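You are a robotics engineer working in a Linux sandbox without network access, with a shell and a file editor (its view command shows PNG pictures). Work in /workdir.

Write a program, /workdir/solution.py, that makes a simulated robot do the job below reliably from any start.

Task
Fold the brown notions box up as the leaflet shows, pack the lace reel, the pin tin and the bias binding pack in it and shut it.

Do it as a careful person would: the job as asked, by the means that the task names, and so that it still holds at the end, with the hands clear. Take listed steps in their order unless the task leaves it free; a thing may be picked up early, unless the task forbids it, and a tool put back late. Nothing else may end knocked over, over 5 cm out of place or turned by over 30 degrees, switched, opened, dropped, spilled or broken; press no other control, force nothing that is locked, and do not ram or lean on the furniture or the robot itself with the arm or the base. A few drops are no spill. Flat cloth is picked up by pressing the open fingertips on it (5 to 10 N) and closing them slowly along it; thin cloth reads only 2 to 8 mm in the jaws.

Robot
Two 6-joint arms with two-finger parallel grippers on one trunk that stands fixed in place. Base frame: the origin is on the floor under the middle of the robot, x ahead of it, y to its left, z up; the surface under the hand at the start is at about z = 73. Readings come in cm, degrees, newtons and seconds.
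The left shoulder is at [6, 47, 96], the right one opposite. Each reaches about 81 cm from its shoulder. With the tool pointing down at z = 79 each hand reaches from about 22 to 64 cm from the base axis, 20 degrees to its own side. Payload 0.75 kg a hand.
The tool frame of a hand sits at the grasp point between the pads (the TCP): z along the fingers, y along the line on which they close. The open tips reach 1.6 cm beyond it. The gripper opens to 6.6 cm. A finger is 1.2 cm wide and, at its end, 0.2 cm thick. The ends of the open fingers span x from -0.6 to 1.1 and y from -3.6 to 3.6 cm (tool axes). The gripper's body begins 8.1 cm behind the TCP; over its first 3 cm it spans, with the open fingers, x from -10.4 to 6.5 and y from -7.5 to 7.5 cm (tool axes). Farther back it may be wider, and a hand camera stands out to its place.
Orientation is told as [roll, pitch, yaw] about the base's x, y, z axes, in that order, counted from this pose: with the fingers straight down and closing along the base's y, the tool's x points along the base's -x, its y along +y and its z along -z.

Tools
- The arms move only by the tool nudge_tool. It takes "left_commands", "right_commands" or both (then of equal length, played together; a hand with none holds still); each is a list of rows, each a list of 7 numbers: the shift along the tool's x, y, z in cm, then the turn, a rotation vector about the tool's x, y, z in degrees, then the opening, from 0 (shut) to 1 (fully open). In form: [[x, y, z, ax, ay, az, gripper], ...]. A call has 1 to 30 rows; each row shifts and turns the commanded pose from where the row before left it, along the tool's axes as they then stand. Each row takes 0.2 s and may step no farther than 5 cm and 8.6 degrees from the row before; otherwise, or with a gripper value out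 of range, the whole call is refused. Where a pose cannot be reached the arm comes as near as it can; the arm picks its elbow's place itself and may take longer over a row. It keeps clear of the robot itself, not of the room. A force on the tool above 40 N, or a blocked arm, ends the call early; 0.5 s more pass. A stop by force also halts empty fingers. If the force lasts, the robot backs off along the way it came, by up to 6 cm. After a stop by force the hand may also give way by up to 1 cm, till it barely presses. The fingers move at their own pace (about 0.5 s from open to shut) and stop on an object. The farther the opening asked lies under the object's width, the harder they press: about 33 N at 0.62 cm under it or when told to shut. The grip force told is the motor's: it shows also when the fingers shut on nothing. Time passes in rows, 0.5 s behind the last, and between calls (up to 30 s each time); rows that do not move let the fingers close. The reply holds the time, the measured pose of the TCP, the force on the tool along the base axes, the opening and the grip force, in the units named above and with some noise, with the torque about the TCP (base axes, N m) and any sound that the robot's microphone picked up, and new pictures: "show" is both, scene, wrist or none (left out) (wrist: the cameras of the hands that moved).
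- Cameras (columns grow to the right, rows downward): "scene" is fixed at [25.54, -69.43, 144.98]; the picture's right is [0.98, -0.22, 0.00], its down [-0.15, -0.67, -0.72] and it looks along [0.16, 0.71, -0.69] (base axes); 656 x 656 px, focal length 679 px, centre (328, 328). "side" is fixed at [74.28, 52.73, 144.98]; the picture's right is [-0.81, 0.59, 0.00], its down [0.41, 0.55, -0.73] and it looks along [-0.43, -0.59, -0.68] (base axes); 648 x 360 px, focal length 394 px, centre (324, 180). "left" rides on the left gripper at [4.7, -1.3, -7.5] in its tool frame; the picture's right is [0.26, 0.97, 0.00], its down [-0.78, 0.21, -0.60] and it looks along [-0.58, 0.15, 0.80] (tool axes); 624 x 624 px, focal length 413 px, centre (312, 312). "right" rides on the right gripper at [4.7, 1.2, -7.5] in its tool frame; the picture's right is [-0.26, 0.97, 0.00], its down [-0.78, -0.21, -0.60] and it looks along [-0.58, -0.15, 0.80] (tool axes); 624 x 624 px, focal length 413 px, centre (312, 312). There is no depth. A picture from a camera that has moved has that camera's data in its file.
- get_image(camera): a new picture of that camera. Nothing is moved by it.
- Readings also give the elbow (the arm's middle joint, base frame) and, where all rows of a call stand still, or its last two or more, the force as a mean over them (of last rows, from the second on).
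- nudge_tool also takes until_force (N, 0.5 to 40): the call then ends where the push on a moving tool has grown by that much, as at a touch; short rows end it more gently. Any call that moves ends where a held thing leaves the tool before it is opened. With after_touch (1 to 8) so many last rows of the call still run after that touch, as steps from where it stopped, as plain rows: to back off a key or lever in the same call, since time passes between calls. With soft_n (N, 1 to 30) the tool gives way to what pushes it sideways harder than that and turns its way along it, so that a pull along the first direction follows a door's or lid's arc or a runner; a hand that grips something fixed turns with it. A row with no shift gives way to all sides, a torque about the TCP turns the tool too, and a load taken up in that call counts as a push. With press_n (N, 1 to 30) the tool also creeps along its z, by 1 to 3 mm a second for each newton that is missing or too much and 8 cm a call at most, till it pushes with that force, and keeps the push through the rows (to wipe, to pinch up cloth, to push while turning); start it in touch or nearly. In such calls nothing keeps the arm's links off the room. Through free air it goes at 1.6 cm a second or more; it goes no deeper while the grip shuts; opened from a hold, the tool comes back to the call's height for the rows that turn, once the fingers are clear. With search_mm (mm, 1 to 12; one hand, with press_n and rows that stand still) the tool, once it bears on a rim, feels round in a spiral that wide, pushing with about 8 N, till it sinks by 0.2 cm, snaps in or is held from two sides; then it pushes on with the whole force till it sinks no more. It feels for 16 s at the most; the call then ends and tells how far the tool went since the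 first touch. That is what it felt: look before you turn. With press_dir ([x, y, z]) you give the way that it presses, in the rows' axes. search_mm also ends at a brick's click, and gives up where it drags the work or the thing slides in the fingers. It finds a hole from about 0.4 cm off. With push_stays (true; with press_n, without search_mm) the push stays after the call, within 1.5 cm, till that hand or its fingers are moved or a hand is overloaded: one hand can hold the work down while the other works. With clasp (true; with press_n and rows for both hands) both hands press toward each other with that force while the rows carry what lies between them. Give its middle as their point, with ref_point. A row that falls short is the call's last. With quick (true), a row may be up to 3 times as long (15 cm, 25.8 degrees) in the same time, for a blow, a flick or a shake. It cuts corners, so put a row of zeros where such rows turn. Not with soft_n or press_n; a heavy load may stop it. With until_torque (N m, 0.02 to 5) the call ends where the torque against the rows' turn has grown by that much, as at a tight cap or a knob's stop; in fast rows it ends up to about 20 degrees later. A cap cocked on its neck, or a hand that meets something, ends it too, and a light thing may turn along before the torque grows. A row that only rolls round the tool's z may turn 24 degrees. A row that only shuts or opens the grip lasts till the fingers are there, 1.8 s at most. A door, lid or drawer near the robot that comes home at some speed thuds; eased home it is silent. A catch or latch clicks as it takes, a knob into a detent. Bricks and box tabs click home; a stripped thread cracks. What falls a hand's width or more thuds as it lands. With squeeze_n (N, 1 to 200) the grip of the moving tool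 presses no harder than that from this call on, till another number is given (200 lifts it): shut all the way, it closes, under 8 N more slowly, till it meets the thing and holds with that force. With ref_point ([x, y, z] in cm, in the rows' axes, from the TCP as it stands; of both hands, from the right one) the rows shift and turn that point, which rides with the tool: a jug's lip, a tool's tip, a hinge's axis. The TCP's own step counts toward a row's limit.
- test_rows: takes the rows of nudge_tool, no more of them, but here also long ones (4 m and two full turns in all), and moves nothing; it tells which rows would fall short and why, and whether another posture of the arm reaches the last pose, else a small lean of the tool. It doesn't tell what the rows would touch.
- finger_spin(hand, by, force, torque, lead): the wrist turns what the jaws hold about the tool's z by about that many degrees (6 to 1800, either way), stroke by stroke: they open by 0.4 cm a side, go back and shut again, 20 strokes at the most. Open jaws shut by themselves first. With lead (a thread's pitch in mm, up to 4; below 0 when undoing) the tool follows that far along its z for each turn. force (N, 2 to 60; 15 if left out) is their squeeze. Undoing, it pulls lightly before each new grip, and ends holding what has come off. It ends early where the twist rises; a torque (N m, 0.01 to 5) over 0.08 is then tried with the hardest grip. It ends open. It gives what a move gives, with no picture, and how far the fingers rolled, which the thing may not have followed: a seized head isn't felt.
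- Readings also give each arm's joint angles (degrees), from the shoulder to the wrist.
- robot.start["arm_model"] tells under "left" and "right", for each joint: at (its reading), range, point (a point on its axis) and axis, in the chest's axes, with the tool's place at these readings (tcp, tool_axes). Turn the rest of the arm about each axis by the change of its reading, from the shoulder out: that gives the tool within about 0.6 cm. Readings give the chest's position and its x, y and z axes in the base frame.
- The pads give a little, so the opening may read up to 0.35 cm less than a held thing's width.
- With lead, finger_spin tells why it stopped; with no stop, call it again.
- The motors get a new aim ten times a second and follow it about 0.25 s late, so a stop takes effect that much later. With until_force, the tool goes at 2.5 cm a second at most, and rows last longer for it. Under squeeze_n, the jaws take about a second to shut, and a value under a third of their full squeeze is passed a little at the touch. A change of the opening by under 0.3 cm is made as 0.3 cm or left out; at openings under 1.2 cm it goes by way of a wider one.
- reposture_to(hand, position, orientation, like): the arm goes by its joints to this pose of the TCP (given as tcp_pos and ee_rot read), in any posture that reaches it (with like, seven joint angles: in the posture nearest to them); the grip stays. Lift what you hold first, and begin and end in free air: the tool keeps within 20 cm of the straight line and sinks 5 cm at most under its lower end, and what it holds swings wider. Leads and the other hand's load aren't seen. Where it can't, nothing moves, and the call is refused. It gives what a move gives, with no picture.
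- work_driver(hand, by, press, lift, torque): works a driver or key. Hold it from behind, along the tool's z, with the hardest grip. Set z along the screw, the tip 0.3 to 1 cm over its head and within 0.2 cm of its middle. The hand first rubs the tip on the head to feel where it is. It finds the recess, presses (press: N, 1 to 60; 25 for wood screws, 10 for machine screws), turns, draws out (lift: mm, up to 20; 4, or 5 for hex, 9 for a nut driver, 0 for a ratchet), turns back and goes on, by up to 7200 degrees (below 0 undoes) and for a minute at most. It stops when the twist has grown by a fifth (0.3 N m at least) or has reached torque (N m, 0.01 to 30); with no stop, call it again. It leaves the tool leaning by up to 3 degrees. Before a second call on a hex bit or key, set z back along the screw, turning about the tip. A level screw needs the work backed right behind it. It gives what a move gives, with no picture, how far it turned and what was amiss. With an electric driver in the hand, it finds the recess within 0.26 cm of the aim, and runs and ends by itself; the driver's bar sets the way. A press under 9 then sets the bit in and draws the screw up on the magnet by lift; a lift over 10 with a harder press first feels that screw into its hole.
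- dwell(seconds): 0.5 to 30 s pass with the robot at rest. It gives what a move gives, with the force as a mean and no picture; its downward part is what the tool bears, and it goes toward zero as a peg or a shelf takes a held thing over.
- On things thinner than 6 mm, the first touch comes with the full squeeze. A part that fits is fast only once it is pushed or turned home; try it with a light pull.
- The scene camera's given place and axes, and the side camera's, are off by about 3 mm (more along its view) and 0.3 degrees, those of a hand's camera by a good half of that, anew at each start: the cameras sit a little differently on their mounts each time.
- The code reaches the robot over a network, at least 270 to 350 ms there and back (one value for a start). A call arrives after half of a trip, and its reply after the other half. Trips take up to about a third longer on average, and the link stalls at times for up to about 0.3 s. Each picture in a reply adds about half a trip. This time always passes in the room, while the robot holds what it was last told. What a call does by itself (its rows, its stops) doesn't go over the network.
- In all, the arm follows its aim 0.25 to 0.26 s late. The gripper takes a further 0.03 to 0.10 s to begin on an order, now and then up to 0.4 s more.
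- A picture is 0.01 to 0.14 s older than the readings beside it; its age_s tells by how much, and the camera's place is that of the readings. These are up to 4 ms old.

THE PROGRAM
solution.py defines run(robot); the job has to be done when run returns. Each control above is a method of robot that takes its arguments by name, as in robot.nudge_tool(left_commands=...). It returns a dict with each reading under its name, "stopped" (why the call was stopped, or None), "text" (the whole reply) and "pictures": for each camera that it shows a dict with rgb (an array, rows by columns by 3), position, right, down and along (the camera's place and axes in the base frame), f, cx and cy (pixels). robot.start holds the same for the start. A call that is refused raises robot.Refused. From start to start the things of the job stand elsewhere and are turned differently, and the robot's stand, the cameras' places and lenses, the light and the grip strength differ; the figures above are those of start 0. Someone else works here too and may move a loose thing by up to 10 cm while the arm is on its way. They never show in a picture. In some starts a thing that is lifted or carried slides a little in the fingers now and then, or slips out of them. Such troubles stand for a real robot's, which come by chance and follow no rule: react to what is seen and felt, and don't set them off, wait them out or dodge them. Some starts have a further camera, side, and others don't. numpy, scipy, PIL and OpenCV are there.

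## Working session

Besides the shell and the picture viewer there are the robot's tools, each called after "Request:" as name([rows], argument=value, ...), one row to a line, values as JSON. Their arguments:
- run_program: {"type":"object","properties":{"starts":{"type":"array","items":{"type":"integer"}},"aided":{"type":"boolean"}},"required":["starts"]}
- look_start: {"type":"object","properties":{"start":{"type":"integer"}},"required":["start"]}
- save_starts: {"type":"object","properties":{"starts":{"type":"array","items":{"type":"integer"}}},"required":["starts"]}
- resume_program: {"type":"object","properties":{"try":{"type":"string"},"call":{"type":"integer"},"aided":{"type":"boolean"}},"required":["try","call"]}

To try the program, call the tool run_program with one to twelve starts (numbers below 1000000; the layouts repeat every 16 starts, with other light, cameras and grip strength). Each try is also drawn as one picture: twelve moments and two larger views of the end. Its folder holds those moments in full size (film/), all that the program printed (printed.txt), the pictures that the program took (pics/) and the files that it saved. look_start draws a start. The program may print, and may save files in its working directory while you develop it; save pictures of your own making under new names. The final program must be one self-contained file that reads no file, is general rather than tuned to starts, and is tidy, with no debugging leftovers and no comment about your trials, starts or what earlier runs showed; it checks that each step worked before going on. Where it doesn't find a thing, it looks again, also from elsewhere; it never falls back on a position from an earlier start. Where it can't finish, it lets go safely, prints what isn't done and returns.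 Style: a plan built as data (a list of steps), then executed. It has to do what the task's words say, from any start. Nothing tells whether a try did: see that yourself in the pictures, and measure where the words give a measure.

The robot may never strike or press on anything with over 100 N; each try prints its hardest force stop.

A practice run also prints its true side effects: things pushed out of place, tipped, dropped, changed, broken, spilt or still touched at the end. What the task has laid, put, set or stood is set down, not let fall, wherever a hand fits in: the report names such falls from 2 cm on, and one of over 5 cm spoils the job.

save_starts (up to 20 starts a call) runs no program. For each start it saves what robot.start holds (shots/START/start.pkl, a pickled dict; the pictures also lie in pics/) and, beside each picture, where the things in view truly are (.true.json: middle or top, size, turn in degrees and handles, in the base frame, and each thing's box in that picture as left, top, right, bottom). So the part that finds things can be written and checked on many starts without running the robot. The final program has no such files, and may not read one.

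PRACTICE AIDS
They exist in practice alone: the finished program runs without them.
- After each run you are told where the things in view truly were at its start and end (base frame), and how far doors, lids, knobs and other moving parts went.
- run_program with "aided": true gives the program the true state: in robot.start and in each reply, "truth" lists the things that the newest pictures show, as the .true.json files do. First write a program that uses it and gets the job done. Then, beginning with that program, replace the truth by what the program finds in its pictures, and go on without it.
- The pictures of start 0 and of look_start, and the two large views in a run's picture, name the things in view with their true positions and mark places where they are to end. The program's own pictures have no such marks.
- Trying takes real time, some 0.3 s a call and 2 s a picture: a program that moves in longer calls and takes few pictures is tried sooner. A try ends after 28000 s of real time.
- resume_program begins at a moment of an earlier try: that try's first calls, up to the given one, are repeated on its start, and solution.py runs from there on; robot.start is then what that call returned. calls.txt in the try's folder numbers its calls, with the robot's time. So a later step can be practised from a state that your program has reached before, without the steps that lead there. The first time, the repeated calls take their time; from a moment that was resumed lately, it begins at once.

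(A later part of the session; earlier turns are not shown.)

```bash
cd /workdir && cat src/70_front.py src/72_wall.py src/90_plan.py
```

```text
# ---------------------------------------------------------------------------------- holding the blank

HOLD = 16.0


def pressing(arm, point, force=(0, 0, 0), direction=None):
    """Both open fingertips on a point of the card, with the hand leaning away from the other one."""
    def plan(lean):
        axes = leaning(bearing(arm, point) if direction is None else direction, lean)
        return [fingertip(point, axes, corner=low_corner(axes), force=force).opened(OPEN)]

    return plan(least_lean(arm, plan, sorted(range(0, 50, 3), key=lambda lean: abs(lean - 25))))[0]


def hold_lid(job):
    """Press the far end of the flat lid on the table, so that the blank stays where it is."""
    arm, point = job.back, job.box.point("flap", 0, 26.5, SKIN)
    if job.holding.get(arm) != "flap" or arm.reading("ft_force")[2] < HOLD - 4:
        arm.drifted |= job.holding.get(arm) == "flap"
        arm.travel(pressing(arm, point).raised(1), 78)
        arm.go(pressing(arm, point), pressing(arm, point, HOLD * UP), step=1)
        job.holding[arm] = "flap"


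def slide_blank(job):
    """Slide the flat blank to its station under the fingertips of both hands."""
    if job.back not in job.holding:
        look(job, job.back, job.box.point("lid", 0, 20), distance=24)
    start, goal = job.box, job.box.moved(job.front_station)
    change = goal.place - start.place
    change[2] = wrap(change[2])
    ways, shares = {}, np.linspace(0, 1, 5)
    for arm, v in ((job.back, 20), (job.front, -5)):
        points = [start.moved(start.place + share * change).point("floor", 0, v, SKIN) for share in shares]
        directions = bearing(arm, points[2]) + (shares - 0.5) * change[2]
        shift = points[-1] - points[0]
        sliding = 13 * (UP - 0.55 * shift / max(0.5, np.linalg.norm(shift)))
        first, last = (partial(pressing, arm, points[end], direction=directions[end]) for end in (0, -1))
        ways[arm] = [first(), first(13 * UP), *(pressing(arm, point, sliding, way) for point, way in zip(points, directions)),
                     *[last(sliding)] * 3, last(HOLD * UP)]
        job.holding.pop(arm, None)
        arm.travel(first().raised(1.0), 76)
    job.link.move(ways, step=1.2)
    job.holding[job.back] = "lid"
    job.box = goal
    look(job, job.front, goal.point("floor", 0, -5), distance=25)


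def stands_at(job, place, slack=1.0):
    error = job.box.place - place
    return abs(error[0]) < slack and abs(error[1]) < 1.5 * slack and abs(wrap(error[2])) < 5 * slack


# ---------------------------------------------------------------------------------- creases on the table

INNER, OUTER = -1, 1


class Crease:
    """A hand at work on a crease that lies level. The jaws close across the crease, the tool rolls
    about it, inward, and it leans along it as far as the reach asks for."""

    def __init__(self, box, arm, name, shift=np.zeros(3)):
        origin, outward = box.hinge(name)
        self.origin, self.outward = origin + shift, unit(outward * [1, 1, 0])
        self.sense = 1 if tool_axes(-UP, self.outward)[:, 0] @ (arm.shoulder - origin) > 0 else -1
        self.length = PANELS[name].length

        def plan(lean):
            self.lean = lean
            return [self.aim(self.point(3, 0), -4)] + [self.aim(self.polar(90 + roll, 3), roll) for roll in (0, 25, 52)]

        self.lean = least_lean(arm, plan)

    def axes(self, roll):
        return (turn(np.cross(self.outward, UP) * roll) @ tool_axes(-UP, self.sense * self.outward)
                @ turn(-Y * self.lean))

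    def point(self, out, up):
        return self.origin + out * self.outward + up * UP

    def polar(self, angle, radius, gap=0.0):
        """The point of a panel at this angle, a gap off its middle plane on the outer side."""
        return self.point(radius * cos(angle) + gap * sin(angle), radius * sin(angle) - gap * cos(angle))

    def aim(self, point, roll, width=0.0, finger=0, force=(0, 0, 0)):
        return fingertip(point, self.axes(roll), width, finger * self.sense, 0.6 * (self.lean > 0), force)

    def planted(self, roll, width, out, up, opening=None, inward=0.0):
        """The inner fingertip over the card's face, with the arm pushing inward."""
        aim = self.aim(self.point(out, SKIN + up), roll, width, INNER, inward * self.outward)
        return aim if opening is None else aim.opened(opening)

    def tip_heights(self, arm):
        """How high the inner and the outer fingertip truly are."""
        position, axes, width, _ = arm.pose()
        return [(position + axes @ [0.6 * (self.lean > 0), finger * self.sense * width / 2, TIP])[2]
                for finger in (INNER, OUTER)]


def catch_flat_edge(arm, crease):
    """Set one fingertip on the card and the other on the table against the panel's edge, and squeeze."""
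    def outer(roll, width, beyond):
        return crease.aim(crease.point(crease.length + beyond, SKIN + 0.1), roll, width, OUTER)

    touching = crease.planted(1, OPEN, crease.length + 0.45 - OPEN, 0.3)
    arm.travel(touching.raised(1.2), 76)
    arm.go(touching, step=0.6)
    arm.steady = True
    arm.press(5, *[touching] * 5)
    card, roll = crease.tip_heights(arm)[0], -4.5
    arm.press(3, *[outer(roll, OPEN, 0.45)] * 6)
    table = crease.tip_heights(arm)[1]
    arm.press(3, *[outer(roll, OPEN - 0.4, -0.2)] * 4)
    for attempt in range(5):
        inner_gap, outer_gap = np.subtract(crease.tip_heights(arm), (card, table))
        if attempt and inner_gap < 0.01 and outer_gap < 0.07:
            break
        roll += np.degrees((inner_gap - max(0, outer_gap - 0.04)) / OPEN) + 0.15 * (inner_gap > 0)
        arm.press(16, *[outer(roll, OPEN - 0.4, -0.1)] * 5)
    width = OPEN - 0.6
    out, up = crease.length - 0.4 - width, 0.1 - width * sin(roll)
    arm.press(20, *[crease.planted(roll, width, out, up, width - 0.5, 6)] * 4, squeeze_n=12)
    return roll, out, up


def catch_raised_edge(arm, crease, angle):
    """Set one fingertip on the card and the other finger against the panel's raised edge, and squeeze."""
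    roll = max(-1, np.degrees((crease.length * sin(angle) - 1.1) / OPEN))
    out, up = crease.length * cos(angle) + 0.45 - OPEN, 0.3
    touching = crease.planted(roll, OPEN, out, up)
    arm.travel(touching.raised(2.2), 77)
    arm.go(touching, step=0.6)
    arm.steady = True
    arm.press(15, *[touching] * 6)
    arm.press(15, *[crease.planted(roll, OPEN - 0.6, out, up, OPEN - 1.2, 6)] * 4, squeeze_n=12)
    return roll, out, up


def pinch_up(job, arm, name, crease, angle):
    """Lift a panel's edge by rolling the hand about a fingertip that holds the card down behind the crease."""
    flat = angle < 3
    roll, out, up = catch_flat_edge(arm, crease) if flat else catch_raised_edge(arm, crease, angle)
    goal, width = min(max(44, angle + 48), 70), arm.width + 0.1
    behind = width - crease.length * cos(angle)

    def chord(angle):
        along, across = behind + crease.length * cos(angle), crease.length * sin(angle)
        return np.hypot(along, across) - 0.1, atan(across, along)

    offset = roll - chord(angle)[1]
    for half in np.split(np.linspace(angle, goal, 17)[1:], 2):
        arm.press(20, *(crease.planted(offset + slope, width, out, up + 0.2 * sin(offset + slope),
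                                       chord(half[-1])[0] - 0.6, 6) for width, slope in map(chord, half)))
    roll, width, arm.steady = offset + chord(goal)[1], arm.width, False
    arm.go(crease.planted(roll, width, out, up + 0.2, width - 0.5), *[crease.planted(roll, width + 0.5, out, up + 0.2)] * 2,
           crease.planted(roll, width + 0.5, out, up + 1.5), crease.planted(roll, OPEN, -1, up + 2.5),
           crease.planted(0, OPEN, -1, 5.5))
    job.box = job.box.bent({name: sprung_back(goal - 4)})


def sprung_back(angle):
    """Roughly where a crease comes to rest that has been bent this far."""
    return 0.585 * (angle - 13)


def let_go(arm, lift=4.0):
    """Open slowly, so that the card springs back without a jerk, and lift."""
    aim = arm.aim().free()
    arm.go(*(aim.opened(width) for width in (2, 3, 4.5, 6, OPEN)), aim.opened(OPEN).raised(lift))


def take_by_faces(arm, crease, angle, roll):
    """Shut the jaws on a half raised panel, which stands it up along the fingers. Gives the grip's depth."""
    depth = min(2.4, (crease.length * sin(angle) - 0.45) / cos(roll))

    def closing(angle, play=0.0):
        edge, slope = crease.polar(angle, crease.length, SKIN), angle - roll
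        width = min(depth * cos(slope) + 0.3, (crease.length * cos(slope) + 0.35) * sin(slope)) / sin(slope)
        tip = edge + crease.origin - crease.polar(90 + roll, depth)
        aim = crease.aim(tip + play * crease.outward, roll, width + 2 * play, OUTER)
        return aim if play else aim.opened(width - 0.3 if width > 1.6 else 0)

    arm.travel(closing(angle, 1.1), 80)
    arm.go(*map(closing, np.linspace(angle, 90 + roll, 9)), *[closing(90 + roll)] * 2, squeeze_n=30)
    return depth


def bend_over(job, arm, name, crease, angle):
    """Take a half raised panel by its faces and bend it well past upright."""
    depth = take_by_faces(arm, crease, angle, 0)
    rolls = [*range(0, 51, 10), *range(40, -1, -10)]
    arm.go(*(crease.aim(crease.polar(90 + roll, crease.length - depth), roll) for roll in rolls), squeeze_n=200)
    let_go(arm)
    job.box = job.box.bent({name: sprung_back(138)})


def crush(job, arm, name, crease, angle):
    """Push a raised side down inward with the shut fingertips, as far as its ears allow."""
    def pushing(angle, gap, force=0.0):
        return crease.aim(crease.polar(angle, 4.2, SKIN + gap), 0, force=force * (crease.polar(angle, 0, 1) - crease.origin))

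    arm.travel(pushing(angle, 1.3), 81)
    arm.go(*(pushing(angle, 0.3, 3) for angle in (90, 105, 120, 135)), step=1)
    arm.press(18, *[pushing(142, 0.1, 4)] * 8, way=-0.8 * UP - 0.6 * crease.outward, push_stays=False)
    arm.go(*(pushing(angle, 1) for angle in (135, 120, 105, 90, 80)), pushing(75, 2), pushing(75, 2).raised(3), step=1)
    job.box = job.box.bent({name: sprung_back(150)})


def raise_side(job, name):
    """Take a side one stage further toward upright."""
    hold_lid(job)
    arm = job.front

    def crease():
        return Crease(job.box, arm, name, -2 * job.box.backward)

    def inspect():
        ears = [ear for ear in PANELS if PANELS[ear].parent == name and job.box[name] > 70]
        look(job, arm, crease().point(1, 1), name, *ears, axes=crease().axes(22 * (job.box[name] > 50)), distance=24)

    if job.box[name] < 3:
        inspect()
    angle = job.box[name]
    (pinch_up if angle < 24 else bend_over if angle < 55 else crush)(job, arm, name, crease(), angle)
    inspect()


def finger_reach(axes, way, depth):
    """How far the shut fingers stand out from their tip in a direction, down to a depth from the tip."""
    x, y, z = way @ axes
    return max(abs(x) * (0.6 + 0.33 * d) + abs(y) * (0.2 + 0.43 * d) - z * d for d in (0, depth))


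def ear_point(box, name, distance, height, gap):
    """A point by an ear, at a distance from its hinge and a height above the floor."""
    return box.outside(name, distance, gap, height * np.sign(PANELS[name].hinge[0] * PANELS[name].outward[1]))


def turn_ear(job, arm, name):
    """Take an ear by its faces and turn it in, far enough for it to spring back to about square."""
    box = job.box.bent({PANELS[name].parent: 87})
    angles = np.linspace(box[name], 152 if "front" in name else 160, 21)

    def holding(lean, sense, angle, width=0.0):
        bent = box.bent({name: angle})
        ahead, point = bent.frame(name)[0] @ PANELS[name].outward, ear_point(bent, name, 4.1, 2.8, -SKIN)
        axes = leaning(atan(ahead[1], ahead[0]), min(lean, 12)) @ turn(UP * sense)
        return fingertip(point, turn(heading(bearing(arm, point) - 90) * max(0, lean - 12)) @ axes).opened(width)

    holding = partial(holding, *least_lean(
        arm, lambda choice: [holding(*choice, angle) for angle in angles],
        itertools.product((0, 6, 12, 15, 18, 21), (180, 0)), 58.3))
    arm.travel(holding(angles[0], 4.5), 81)
    arm.go(*[holding(angles[0])] * 4, *map(holding, angles), holding(angles[-1]), spin=8.2, squeeze_n=200)
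    arm.go(*map(holding, np.linspace(angles[-1], 90, 10)), *[holding(90, 2.5)] * 3, holding(90, 2.5).raised(4), spin=8.2)
    job.box = job.box.bent({name: sprung_back(angles[-1])})


def sweep_ear(job, arm, name):
    """Push a half folded ear right back against its side with the shut fingertips."""
    box = job.box

    def pushing(lean, angle, gap=0.0, force=0.0):
        bent = box.bent({name: angle})
        axes = arm_axes(arm, box.outside(name, 0), lean)
        reach = finger_reach(axes, bent.normal(name), 1.4)
        return fingertip(ear_point(bent, name, 3.6, 3.1, reach + gap), axes, force=-force * bent.normal(name))

    lean = least_lean(arm, lambda lean: [pushing(lean, angle) for angle in (box[name], 90, 170)], stretch=57.5)
    arm.travel(pushing(lean, box[name], 1.0))
    arm.go(*(pushing(lean, angle, 0, 1.5) for angle in np.linspace(box[name], 176, 10)), pushing(lean, 176, 0, 3),
           *(pushing(lean, angle, 0.3) for angle in np.linspace(176, 90, 6)), pushing(lean, 80, 1.0), step=1.5)
    job.box = box.bent({name: sprung_back(172)})


def fold_ear(job, name):
    hold_lid(job)
    arm = job.front
    turn_ear(job, arm, name)
    look(job, arm, job.box.outside(name, 4), PANELS[name].parent, name, distance=26, swing=100)


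# ---------------------------------------------------------------------------------- the front wall

WALL = "front wall", "wall top", "inner wall"


def inspect_front(job, *names, swing=35):
    crease = Crease(job.box, job.front, "front wall")
    look(job, job.front, crease.point(4, 1), *names, axes=crease.axes(0), distance=25, height=85, swing=swing)


def wall_bent(box, *angles):
    return box.bent(dict(zip(WALL, angles)))


def lift_inner_wall(job):
    """Lift the edge of the inner wall off the table, so that it can be taken by its faces."""
    hold_lid(job)
    if job.box["inner wall"] < 3:
        inspect_front(job, "inner wall")
    pinch_up(job, job.front, "inner wall", Crease(job.box, job.front, "inner wall"), job.box["inner wall"])
    inspect_front(job, "inner wall")


def raise_front_wall(job):
    """Take the inner wall by its faces and draw the front wall upright with it."""
    hold_lid(job)
    arm, box = job.front, job.box
    crease, first = Crease(box, arm, "front wall"), box["front wall"]
    depth = take_by_faces(arm, Crease(box, arm, "inner wall"), sum(box[name] for name in WALL), first - 25)

    def carrying(wall, inner):
        point = wall_bent(box, wall, 5, inner - 5).outside("inner wall", PANELS["inner wall"].length - depth, -SKIN)
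        return crease.aim(point, wall + inner - 90)

    arm.go(*(carrying(wall, 65 - wall / 5) for wall in np.linspace(first, 88, 9)[1:]), carrying(88, 47),
           step=1, squeeze_n=200)
    arm.go(carrying(72, 42), carrying(56, 37), carrying(44, 33), step=1)
    let_go(arm)
    job.box = wall_bent(box, sprung_back(84), 0, sprung_back(65))
    inspect_front(job, "front wall", "inner wall", swing=42)


def crease_wall_top(job):
    """Take the inner wall so deep that the jaws hold the wall top too, and bend that against the front wall."""
    hold_lid(job)
    arm, box = job.front, job.box
    crease = Crease(box, arm, "front wall")
    first, inner = np.array([box[name] for name in WALL]), box["inner wall"]

    def holding(angles, depth, width=0.0):
        return crease.aim(wall_bent(box, *angles).outside("inner wall", -depth, -0.3), sum(angles) - 90).opened(width)

    arm.travel(holding(first, -5.5, 3), 84)
    arm.go(holding(first, 0.9, 3), *[holding(first, 0.9)] * 5, step=1.2, squeeze_n=200)
    arm.go(holding((34, 40, 20), 0.75), *[holding((30, 94, 20), 0.6)] * 3, step=0.6)
    last = (36, sprung_back(88), inner - 6)
    arm.go(holding(last, 0.5), *[holding(last, 0.5, 3)] * 4, holding(last, -5.5, 3), step=1.2)
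    job.box = wall_bent(box, *last)
    inspect_front(job, *WALL, swing=20)


def roll_inner_wall(job):
    """Roll the inner wall over the ears with one finger, then squeeze both walls until the tabs catch."""
    hold_lid(job)
    arm, box = job.front, job.box
    crease = Crease(box, arm, "front wall")
    (wall, top, inner), bent = (box[name] for name in WALL), partial(wall_bent, box)

    def pushing(*angles, gap=0.0, roll=-34, inward=0.0):
        point = bent(*angles).outside("inner wall", 3.5, gap)
        return fingertip(point, crease.axes(roll), OPEN, INNER * crease.sense, 0, inward * crease.outward).opened(OPEN)

    def clamping(wall, top, inner, distance, gap, inward, down, squeeze):
        ahead = bent(wall, top, inner).outside("inner wall", distance)
        behind = bent(wall, top, inner).outside("front wall", min(3.5, (ahead - crease.origin)[2]), gap)
        chord = ahead - behind
        axes, width = crease.axes(-atan(chord[2], -chord @ crease.outward)), np.linalg.norm(chord)
        aim = fingertip(behind, axes, width, OUTER * crease.sense, 0, inward * crease.outward + down * UP)
        return aim.opened(max(0, width - 0.12 - squeeze / 53))

    def through(*stages):
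        """Each stage: three angles, the inner finger's place, the outer one's gap, push inward and down, squeeze."""
        arm.go(*(clamping(*stage) for pair in zip(stages, stages[1:]) for stage in np.linspace(*pair, 3, endpoint=False)),
               clamping(*stages[-1]), step=0.6, spin=4)

    arm.travel(pushing(wall, top, inner, gap=1.5).raised(3), 84)
    arm.go(pushing(wall, top, inner, gap=1.5), pushing(max(wall, 48), top + 2, inner + 4, roll=-42, inward=1), step=1)
    through((60, top + 4, inner + 10, 3.5, 1.6, 2, 0, 0), (62, top + 4, inner + 10, 3.5, 0, 2.5, 0, 0),
            (76, top + 2, inner + 8, 3.5, 0, 3.5, 1, 0), (88, top + 2, inner + 10, 3.5, 0, 3, 1, 0))
    # The inner wall traps the ears' corners; whenever the hand eases off they spring back toward the wall.
    inner, distance = 46, 3.6
    for _ in range(9):
        aim = clamping(90, 54, inner, distance, 0, 2, 3, 0)
        arm.go(aim, aim, step=0.6, spin=4)
        lag = (arm.pose().position - aim.position)[2]
        if lag < 0.25 and inner > 60:
            break
        distance = 4.2
        eased = clamping(90, 54, inner, distance, 0, 3, 0, 0).shifted((lag + 0.4) * UP)
        arm.go(eased, eased, step=0.6)
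        inner += 8 - 12 * max(0, lag)
    else:
        raise Trouble("the inner wall does not pass the ears")
    arm.brace(-UP)
    through((90, 64, 58, 4.2, 0, 2, 3, 0), (89, 74, 65, 4.3, 0, 3, 3, 0))

    def shutting(width, height=0.6):
        return crease.aim(crease.point(0.2, height), 0, width, OUTER, 4 * crease.outward + 3.5 * UP).opened(width)

    arm.go(shutting(3.3, 1.3), shutting(2.9, 0.85), *[shutting(2.5)] * 3)
    arm.go(*(shutting(width).opened(width - 0.9) for width in (2.1, 1.6, 1.2)), *[shutting(1).opened(0)] * 7, squeeze_n=200)
    arm.go(*[shutting(1).opened(0)] * 2, squeeze_n=11)
    arm.press(20, *[shutting(1).opened(0)] * 7)
    arm.go(*[shutting(1).opened(2.5)] * 3, squeeze_n=200)
    arm.steady = False
    arm.go(shutting(1).opened(4).free(), shutting(1).opened(OPEN).raised(6))
    outcomes = [bent(90, 76, 103), bent(*map(sprung_back, (88, 80, 95)))]
    arm.travel(looking_at(arm, crease.point(0, 3), crease.axes(0), 23), 85)
    views = [arm.picture()]
    job.box = max(outcomes, key=lambda box: np.array([1, -0.4]) @ box_agreement(fit_box(box, views, bend=5), views))
    if not see(job, views, *WALL, swing=12):
        raise Trouble("the front wall is not seen as expected")


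def press_wall_top(job):
    """Press the wall top down, so that the tabs click into their slots."""
    hold_lid(job)
    arm = job.front
    point = job.box.outside("wall top", 0.55)
    axes = tool_axes(-UP, job.box.across * job.way)
    axes = max((axes, axes @ turn(180 * UP)), key=lambda axes: axes[:, 0] @ (arm.shoulder - point))
    aim = fingertip(point + 0.3 * UP, axes).opened(1.5)
    arm.travel(aim)
    arm.steady, job.link.sounds = True, ""
    for force in (8, 16, 25):
        arm.press(force, *[aim] * 6)
    arm.rise(83)
    job.clicks += job.link.sounds.count("click")
    job.box = job.box.bent({"wall top": 90, "inner wall": 90})
    inspect_front(job, *WALL, swing=15)


# ---------------------------------------------------------------------------------- the plan

Step = namedtuple("Step", "title action done tries")


def for_each(names, title, action, done, tries):
    return [Step(title.format(name), partial(action, name=name), partial(done, name=name), tries) for name in names]


def stands(least):
    return lambda job, name: job.box[name] >= least


PLAN = [
    Step("find the blank", calibrate, lambda job: job.calibrated, 3),
    Step("find the goods", survey, lambda job: len(job.goods) == len(GOODS), 2),
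    *for_each(GOODS, "get the {} out of the way", move_aside, lambda job, name: not in_the_way(job, name), 4),
    Step("lay the blank ready", slide_blank, lambda job: stands_at(job, job.front_station), 5),
    *for_each(("right side", "left side"), "fold the {} up", raise_side, stands(78), 9),
    *for_each(("right front ear", "left front ear", "right back ear", "left back ear"),
              "fold the {} in", fold_ear, stands(72), 3),
    Step("lift the inner wall", lift_inner_wall, lambda job: job.box["inner wall"] >= 22, 7),
    Step("fold the front wall up", raise_front_wall, lambda job: job.box["front wall"] > 30, 3),
    Step("crease the wall top", crease_wall_top, lambda job: job.box["wall top"] + job.box["inner wall"] > 55, 3),
    Step("roll the inner wall over", roll_inner_wall, lambda job: job.box["front wall"] > 78, 4),
    Step("lock the tabs", press_wall_top, lambda job: job.clicks >= 2, 3),
]


def back_off(job):
    """Free every hand that does not hold the box, and lift it clear."""
    for arm in job.arms:
        if arm not in job.holding:
            with suppress(Trouble):
                aim, arm.steady = arm.aim().free(), False
                aim = aim.opened(min(OPEN, arm.width + 1.5))
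                arm.go(aim, aim, aim, aim.shifted(-3 * aim.axes[:, 2]), squeeze_n=200)
            with suppress(Trouble):
                arm.rise(88)


def carry_out(job, step):
    for _ in range(step.tries):
        if step.done(job):
            return True
        try:
            step.action(job)
        except Trouble as trouble:
            print(f"{step.title}: {trouble}")
            back_off(job)
    return step.done(job)


def execute(job, plan):
    for number, step in enumerate(plan):
        if not carry_out(job, step):
            print("Not done: " + "; ".join(step.title for step in plan[number:]))
            break
    else:
        print("The box is folded, packed and shut.")
    job.holding.clear()
    back_off(job)
    with suppress(Trouble):
        rest(job)


def run(robot):
    execute(Job(robot), PLAN)
```

```bash
cd /workdir && cat src/dev_log.py dev.sh build.sh && cat dev/e29.py && ls tmp/*.py | tail -20
```

```text
# ---- development only
import pickle, time, sys, base64, zlib, traceback
np.set_printoptions(precision=2, suppress=True, linewidth=220)
SHORT={'left side':'LS','right side':'RS','left front ear':'LF','right front ear':'RF','left back ear':'LB','right back ear':'RB','front wall':'FW','wall top':'WT','inner wall':'IW','back wall':'BW','lid':'LID','left wing':'LW','right wing':'RW','flap':'FL'}
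class Dev: n=0; truth={}; log=None; tag=''; now={}; job=None; states={}; last={}; gauge=None; watch=None; low=9; keys='FW WT IW RF LF RS LS'; step=0; start=None; stop=None; seen={}
_call=Link.call
def call(self,control,**kw):
    Dev.n+=1
    try: r=_call(self,control,**kw)
    except Trouble: Dev.n-=1; raise
    if control!='get_image' and Dev.job:
        with open('trace.txt','a') as f:
            for a in self.arms:
                if f'{a.name}_commands' in kw or kw.get('hand')==a.name:
                    P,A=a.pose(),a.aim(); f.write(f"{Dev.n} {Dev.tag[:14]} {a.name[0]} rows={len(kw.get(a.name+'_commands',[]))} pn={kw.get('press_n','')} tip={(P.position+TIP*P.axes[:,2]).round(2)} off={(P.position-A.position).round(2)} rot={turn_of(P.axes@A.axes.T).round(1)} F={np.array(a.reading('ft_force')).round(0)} w={a.width} g={a.reading('gripper_force')} {(r['stopped'] or '')[:40]} {r.get('heard') or ''}\n")
    ex=[l for l in r['text'].split('\n') if l.startswith(('stopped','heard')) or 'out of reach' in l] if control!='test_rows' else []
    ex=[e[:110] for e in ex if 'left the tool' not in e or Dev.tag.startswith(('get','pack'))]
    if ex: print(f'   #{Dev.n}',*ex)
    if r.get('pictures'):
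        t=r.get('truth') or []
        t=t.get('things',t) if isinstance(t,dict) else t
        Dev.now={x['name'].replace('brown notions box','').strip().replace('lid flap','flap').replace('lid wing','wing') or 'box':x for x in t}; Dev.truth.update(Dev.now); Dev.seen.update(Dev.now)
        if Dev.log is None: Dev.log=open('log.pkl','wb')
        j=Dev.job
        pickle.dump(dict(n=Dev.n,tag=Dev.tag,rd={k:v for k,v in self.readings.items() if k not in('pictures','truth','text')},pics={k:{a:b for a,b in p.items() if a!='rgb'} for k,p in r['pictures'].items()},truth=Dev.now,errors=[a.errors for a in self.arms],shift=[a.camera_shift for a in self.arms],box=(j.box.place,j.box.angles) if j and j.box else None),Dev.log); Dev.log.flush()
    if control=='nudge_tool' and Dev.watch and Dev.tag.startswith(Dev.watch):
        A=[a for a in self.arms if f'{a.name}_commands' in kw]; b=Dev.job.box; ax,o=b.frame(); t=''
        for a in A:
            p,R,w,_=a.pose(); T=[ax.T@(p+R@[0,f*w/2,TIP]-o) for f in(-1,1)]
            if T[0][2]<Dev.low and a not in Dev.job.holding: t+=f" {a.name[0]} {T[0].round(1)}{T[1].round(1) if w>.6 else ''} F={np.array(a.reading('ft_force')).round(0)} g={a.reading('gripper_force'):.0f}"
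        if t: show(Dev.job,t,Dev.keys)
    return r
Link.call=call
def compare(job,tag=''):
    b=job.box; T=Dev.seen; Dev.seen={}; d=''
    if b is None: return
    if 'box' in T:
        d=b.place-[*T['box']['centre'][:2],T['box']['yaw']]; d[2]=(d[2]+90)%180-90; d=d.round(1)
    o=[]
    for k,s in SHORT.items():
        t=T[k]['now'] if k in T else None; bad=t is not None and abs(t-b[k])>3.5
        if bad or abs(b[k]-Dev.last.get(k,0))>3: o.append(f'{s}={b[k]:.0f}'+(f'/{t:.0f}' if t is not None else '')+'!'*int(bad)); Dev.last[k]=b[k]
    print(f"{tag} #{Dev.n} t={job.link.readings['time_s']:.0f}",b.place.round(1),d,*o)
def peek(job,cam,tag=''):
    job.link.call('get_image',camera=cam); print('   peek',tag,Dev.n,*(f"{s}={Dev.now[k]['now']:.0f}" for k,s in SHORT.items() if k in Dev.now and abs(Dev.now[k]['now']-job.box[k])>2.5),Dev.now.get('box',{}).get('centre'),Dev.now.get('box',{}).get('yaw'))
def snapshot(job):
    A=[{k:v for k,v in a.__dict__.items() if k!='link'} for a in job.arms]
    J={k:v for k,v in job.__dict__.items() if k not in('link','arms','holding','box')}
    return dict(n=Dev.n,step=Dev.tag,arms=A,job=J,box=job.box and (job.box.place,job.box.angles),holding={a.name:v for a,v in job.holding.items()},model={k:job.link.readings[k] for k in('arm_model','chest position')},cams=list(job.link.robot.start['pictures']))
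class Stop(Exception): pass
_carry=carry_out
def carry_out(job,step):
    if Dev.stop and step.title.startswith(Dev.stop): raise Stop
    def act(job):
        Dev.tag=step.title; Dev.states[Dev.n]=pickle.dumps(snapshot(job)); pickle.dump(Dev.states,open('states.pkl','wb')); n=Dev.n
        try: step.action(job)
        finally: compare(job,f'{n}:{step.title[:26]}')
    return _carry(job,step._replace(action=act))
class Resumed:
    def __init__(s,r,S): s._r=r; s.start={**r.start,**S['model'],'pictures':dict.fromkeys(S['cams'])}
    def __getattr__(s,k): return getattr(s._r,k)
def make_job(robot):
    if not Dev.start: job=Dev.job=Job(robot); return job,0
    S=pickle.loads(zlib.decompress(base64.b64decode(Dev.start))); job=Dev.job=Job(Resumed(robot,S)); Dev.n=S['n']
    for a,d in zip(job.arms,S['arms']): a.__dict__.update(d)
    job.__dict__.update(S['job']); job.box=S['box'] and Box(*S['box']); job.holding={a:S['holding'][a.name] for a in job.arms if a.name in S['holding']}
    if job.box: Dev.last=dict(job.box.angles)
    S['step']=Dev.step or S['step']
    return job,[s.title.startswith(S['step']) for s in PLAN].index(True)
def run(robot):
    job,first=make_job(robot)
    try: execute(job,PLAN[first:])
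    except Stop: Dev.states[Dev.n]=pickle.dumps(dict(snapshot(job),step=[s.title for s in PLAN if s.title.startswith(Dev.stop)][0])); pickle.dump(Dev.states,open('states.pkl','wb')); print('stop at',Dev.n)
def show(job,tag='',keys='FW WT IW RF LF RS LS BW LID',cam='scene'):
    job.link.call('get_image',camera=cam); N={SHORT[k]:v for k,v in Dev.now.items() if k in SHORT}; b=Dev.now.get('box',{})
    print(' ',Dev.n,*(f"{s}={N[s]['now']:.0f}" for s in keys.split() if s in N),*b.get('centre',()),tag)
#!/bin/bash
# dev.sh [run call] [stop title] [extra file]: build a development solution.py
cd /workdir; python3 - "$@" <<'P'
import sys,glob,pickle,zlib,base64
a=sys.argv[1:]+['']*4; s=''
if a[0] and a[0]!='-':
    r=a[0].split('_'); d=glob.glob(f'runs/{int(r[0]):03d}_start'+(r[1] if len(r)>1 else '*'))[0]; S=pickle.load(open(d+'/states.pkl','rb'))
    s+=f"Dev.start={base64.b64encode(zlib.compress(S[int(a[1])]))!r}\n"; print(d,pickle.loads(S[int(a[1])])['step'])
if a[2] and a[2]!='-': s+=f"Dev.stop={a[2]!r}\n"
if a[3]: s+=open(a[3]).read()
open('tmp/extra.py','w').write(s)
P
./build.sh src/dev_log.py tmp/extra.py
#!/bin/bash
# build.sh [extra dev files] -> solution.py ; lib.py is the same without extras
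cd /workdir; cat src/[0-9]*.py > lib.py; cat lib.py "$@" > solution.py; python3 -c "import ast;ast.parse(open('solution.py').read())"
def tuck(s,h):
    O,e,n=s.b.hinge('FW'); sg=1 if (frame(-UP,-e)[:,0]@(shoulder(h)-O))>0 else -1
    G=lambda *W,**kw:s.go(**{h:list(W)},**kw); B=s.b.but()
    def lead(f,wt,iw,r,out=0): return B.but(FW=f,WT=wt,IW=iw).pt('IW',0,-12.41-r,-.15-out)
    def A(f,wt,iw,r,out=0,up=0,F=0,D=0,tilt=42,w=3.6):
        R=hinge_tool(-e,tilt,0,sg); return at(lead(f,wt,iw,r,out)+up*UP,R,w,sg,xc=0,F=F*e+D*UP)
    def P(wt,iw,r,F,D,N,hT=3.3):
        b=B.but(FW=88); l=lead(88,wt,iw,r); hT=min(hT,l[2]-O[2]); t=b.pt('FW',0,-6.9-hT,-.15); d=l-t
        R=hinge_tool(-e,np.degrees(np.arctan2(d[2],-d@e)),0,sg); w=np.linalg.norm(d)
        return at(t,R,w,-sg,g=max(0,w-.12-N/53),xc=0,F=F*e+D*UP)
    def say(tag=''):
        s.see(h,tag); p,R=s.true(h); w=s.rd[h+'_width']+.12; o=[]
        for k,f,v in(('IW',sg,-12.41),('FW',-sg,-6.9)):
            Q,c=s.b.T(k); x=Q.T@(p+R@[0,f*w/2,1.6]-c); o+=[v-x[1],-x[2]-.15]
        print('      r,gap,hT,gap',np.array(o),'left',s.rd['left_tcp_pos'],s.rd['left_ft_force'])
    def T(f,tilt,w=6.,out=0,back=0,hT=3.5,F=0):
        R=hinge_tool(-e,tilt,0,sg); p=B.but(FW=f).pt('FW',0,-6.9-hT,-.15-out)
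        return at(p-back*R[:,2],R,w,-sg,xc=0,F=F*e)
    f,wt,iw=[s.b.ang[k] for k in('FW','WT','IW')]; K=dict(w=4.7,tilt=34); r=3.6
    s.travel(h,A(f,wt,iw,r,1.5,3,**K),z=84); G(A(f,wt,iw,r,1.5,**K),A(55,wt+2,iw+2,r,F=1,**K),A(70,wt+5,iw+5,r,F=2,D=2,**K),A(82,wt+8,iw+8,r,F=2,D=3,**K),step=1); say()
    for wt,iw,r,F,D,N in((58,56,3.6,2,3,2),(66,65,3.6,2,4,3),(74,74,3.6,3,5,5),(78,82,3.7,4,7,6)):
        G(P(wt,iw,r,F,D,N),step=.4,turn=3); say(f'{wt} {iw}')
    G(*[P(80,90+2*i,3.8+.04*i,4,10,60) for i in range(6)],squeeze_n=25); say('shut')
    G(*[P(90,90,4,3,16,60)]*4,squeeze_n=200); say('down')
    p,R=s.arm[h].want(); G(*[(p,R,2.5)]*3,*[(p,R,6)]*3,(p+6*UP,R,6.6),log=0); s.see(h,'done')
def carry(s,h,sg=-1):
    O,e,n=s.b.hinge('FW'); G=lambda *W,**kw:s.go(**{h:list(W)},**kw)
    def P(f,rel,g=0,up=0):
        b=s.b.but(FW=f,WT=rel/2,IW=rel/2); z=hinge_tool(e,f+rel-90,0,sg)[:,2]
        return at(b.pt('IW',0,-12.4-2.5)+up*UP,hinge_tool(e,f+rel-90,0,sg),g=g,down=z)
    s.travel(h,P(0,82,4,4),z=78); G(P(0,82,4),*[P(0,82)]*4)
    G(P(15,80),P(30,74),P(45,66),step=1,squeeze_n=200); s.peek(h,'carry')
    G(P(60,58),P(75,52),P(90,48),step=1); s.peek(h,'carry')
    G(P(75,58),P(60,70),P(47,80),step=1,log=0); s.letgo(h); s.see(h,'done')
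def run(robot):
    b=Ex(robot,9,[38.9,-18.3,-1],dict(LS=80,RS=80,LF=80,RF=80,FW=40,WT=42,IW=39),['right'])
    a=b.arm['left']; p,R=a.want(); a.g=0; a.aim=a.row(a.q,0,wrench((12*UP,R@[0,0,1.6])))[:2]
    tuck(b,'right')
tmp/a.py
tmp/extra.py
tmp/x.py
```

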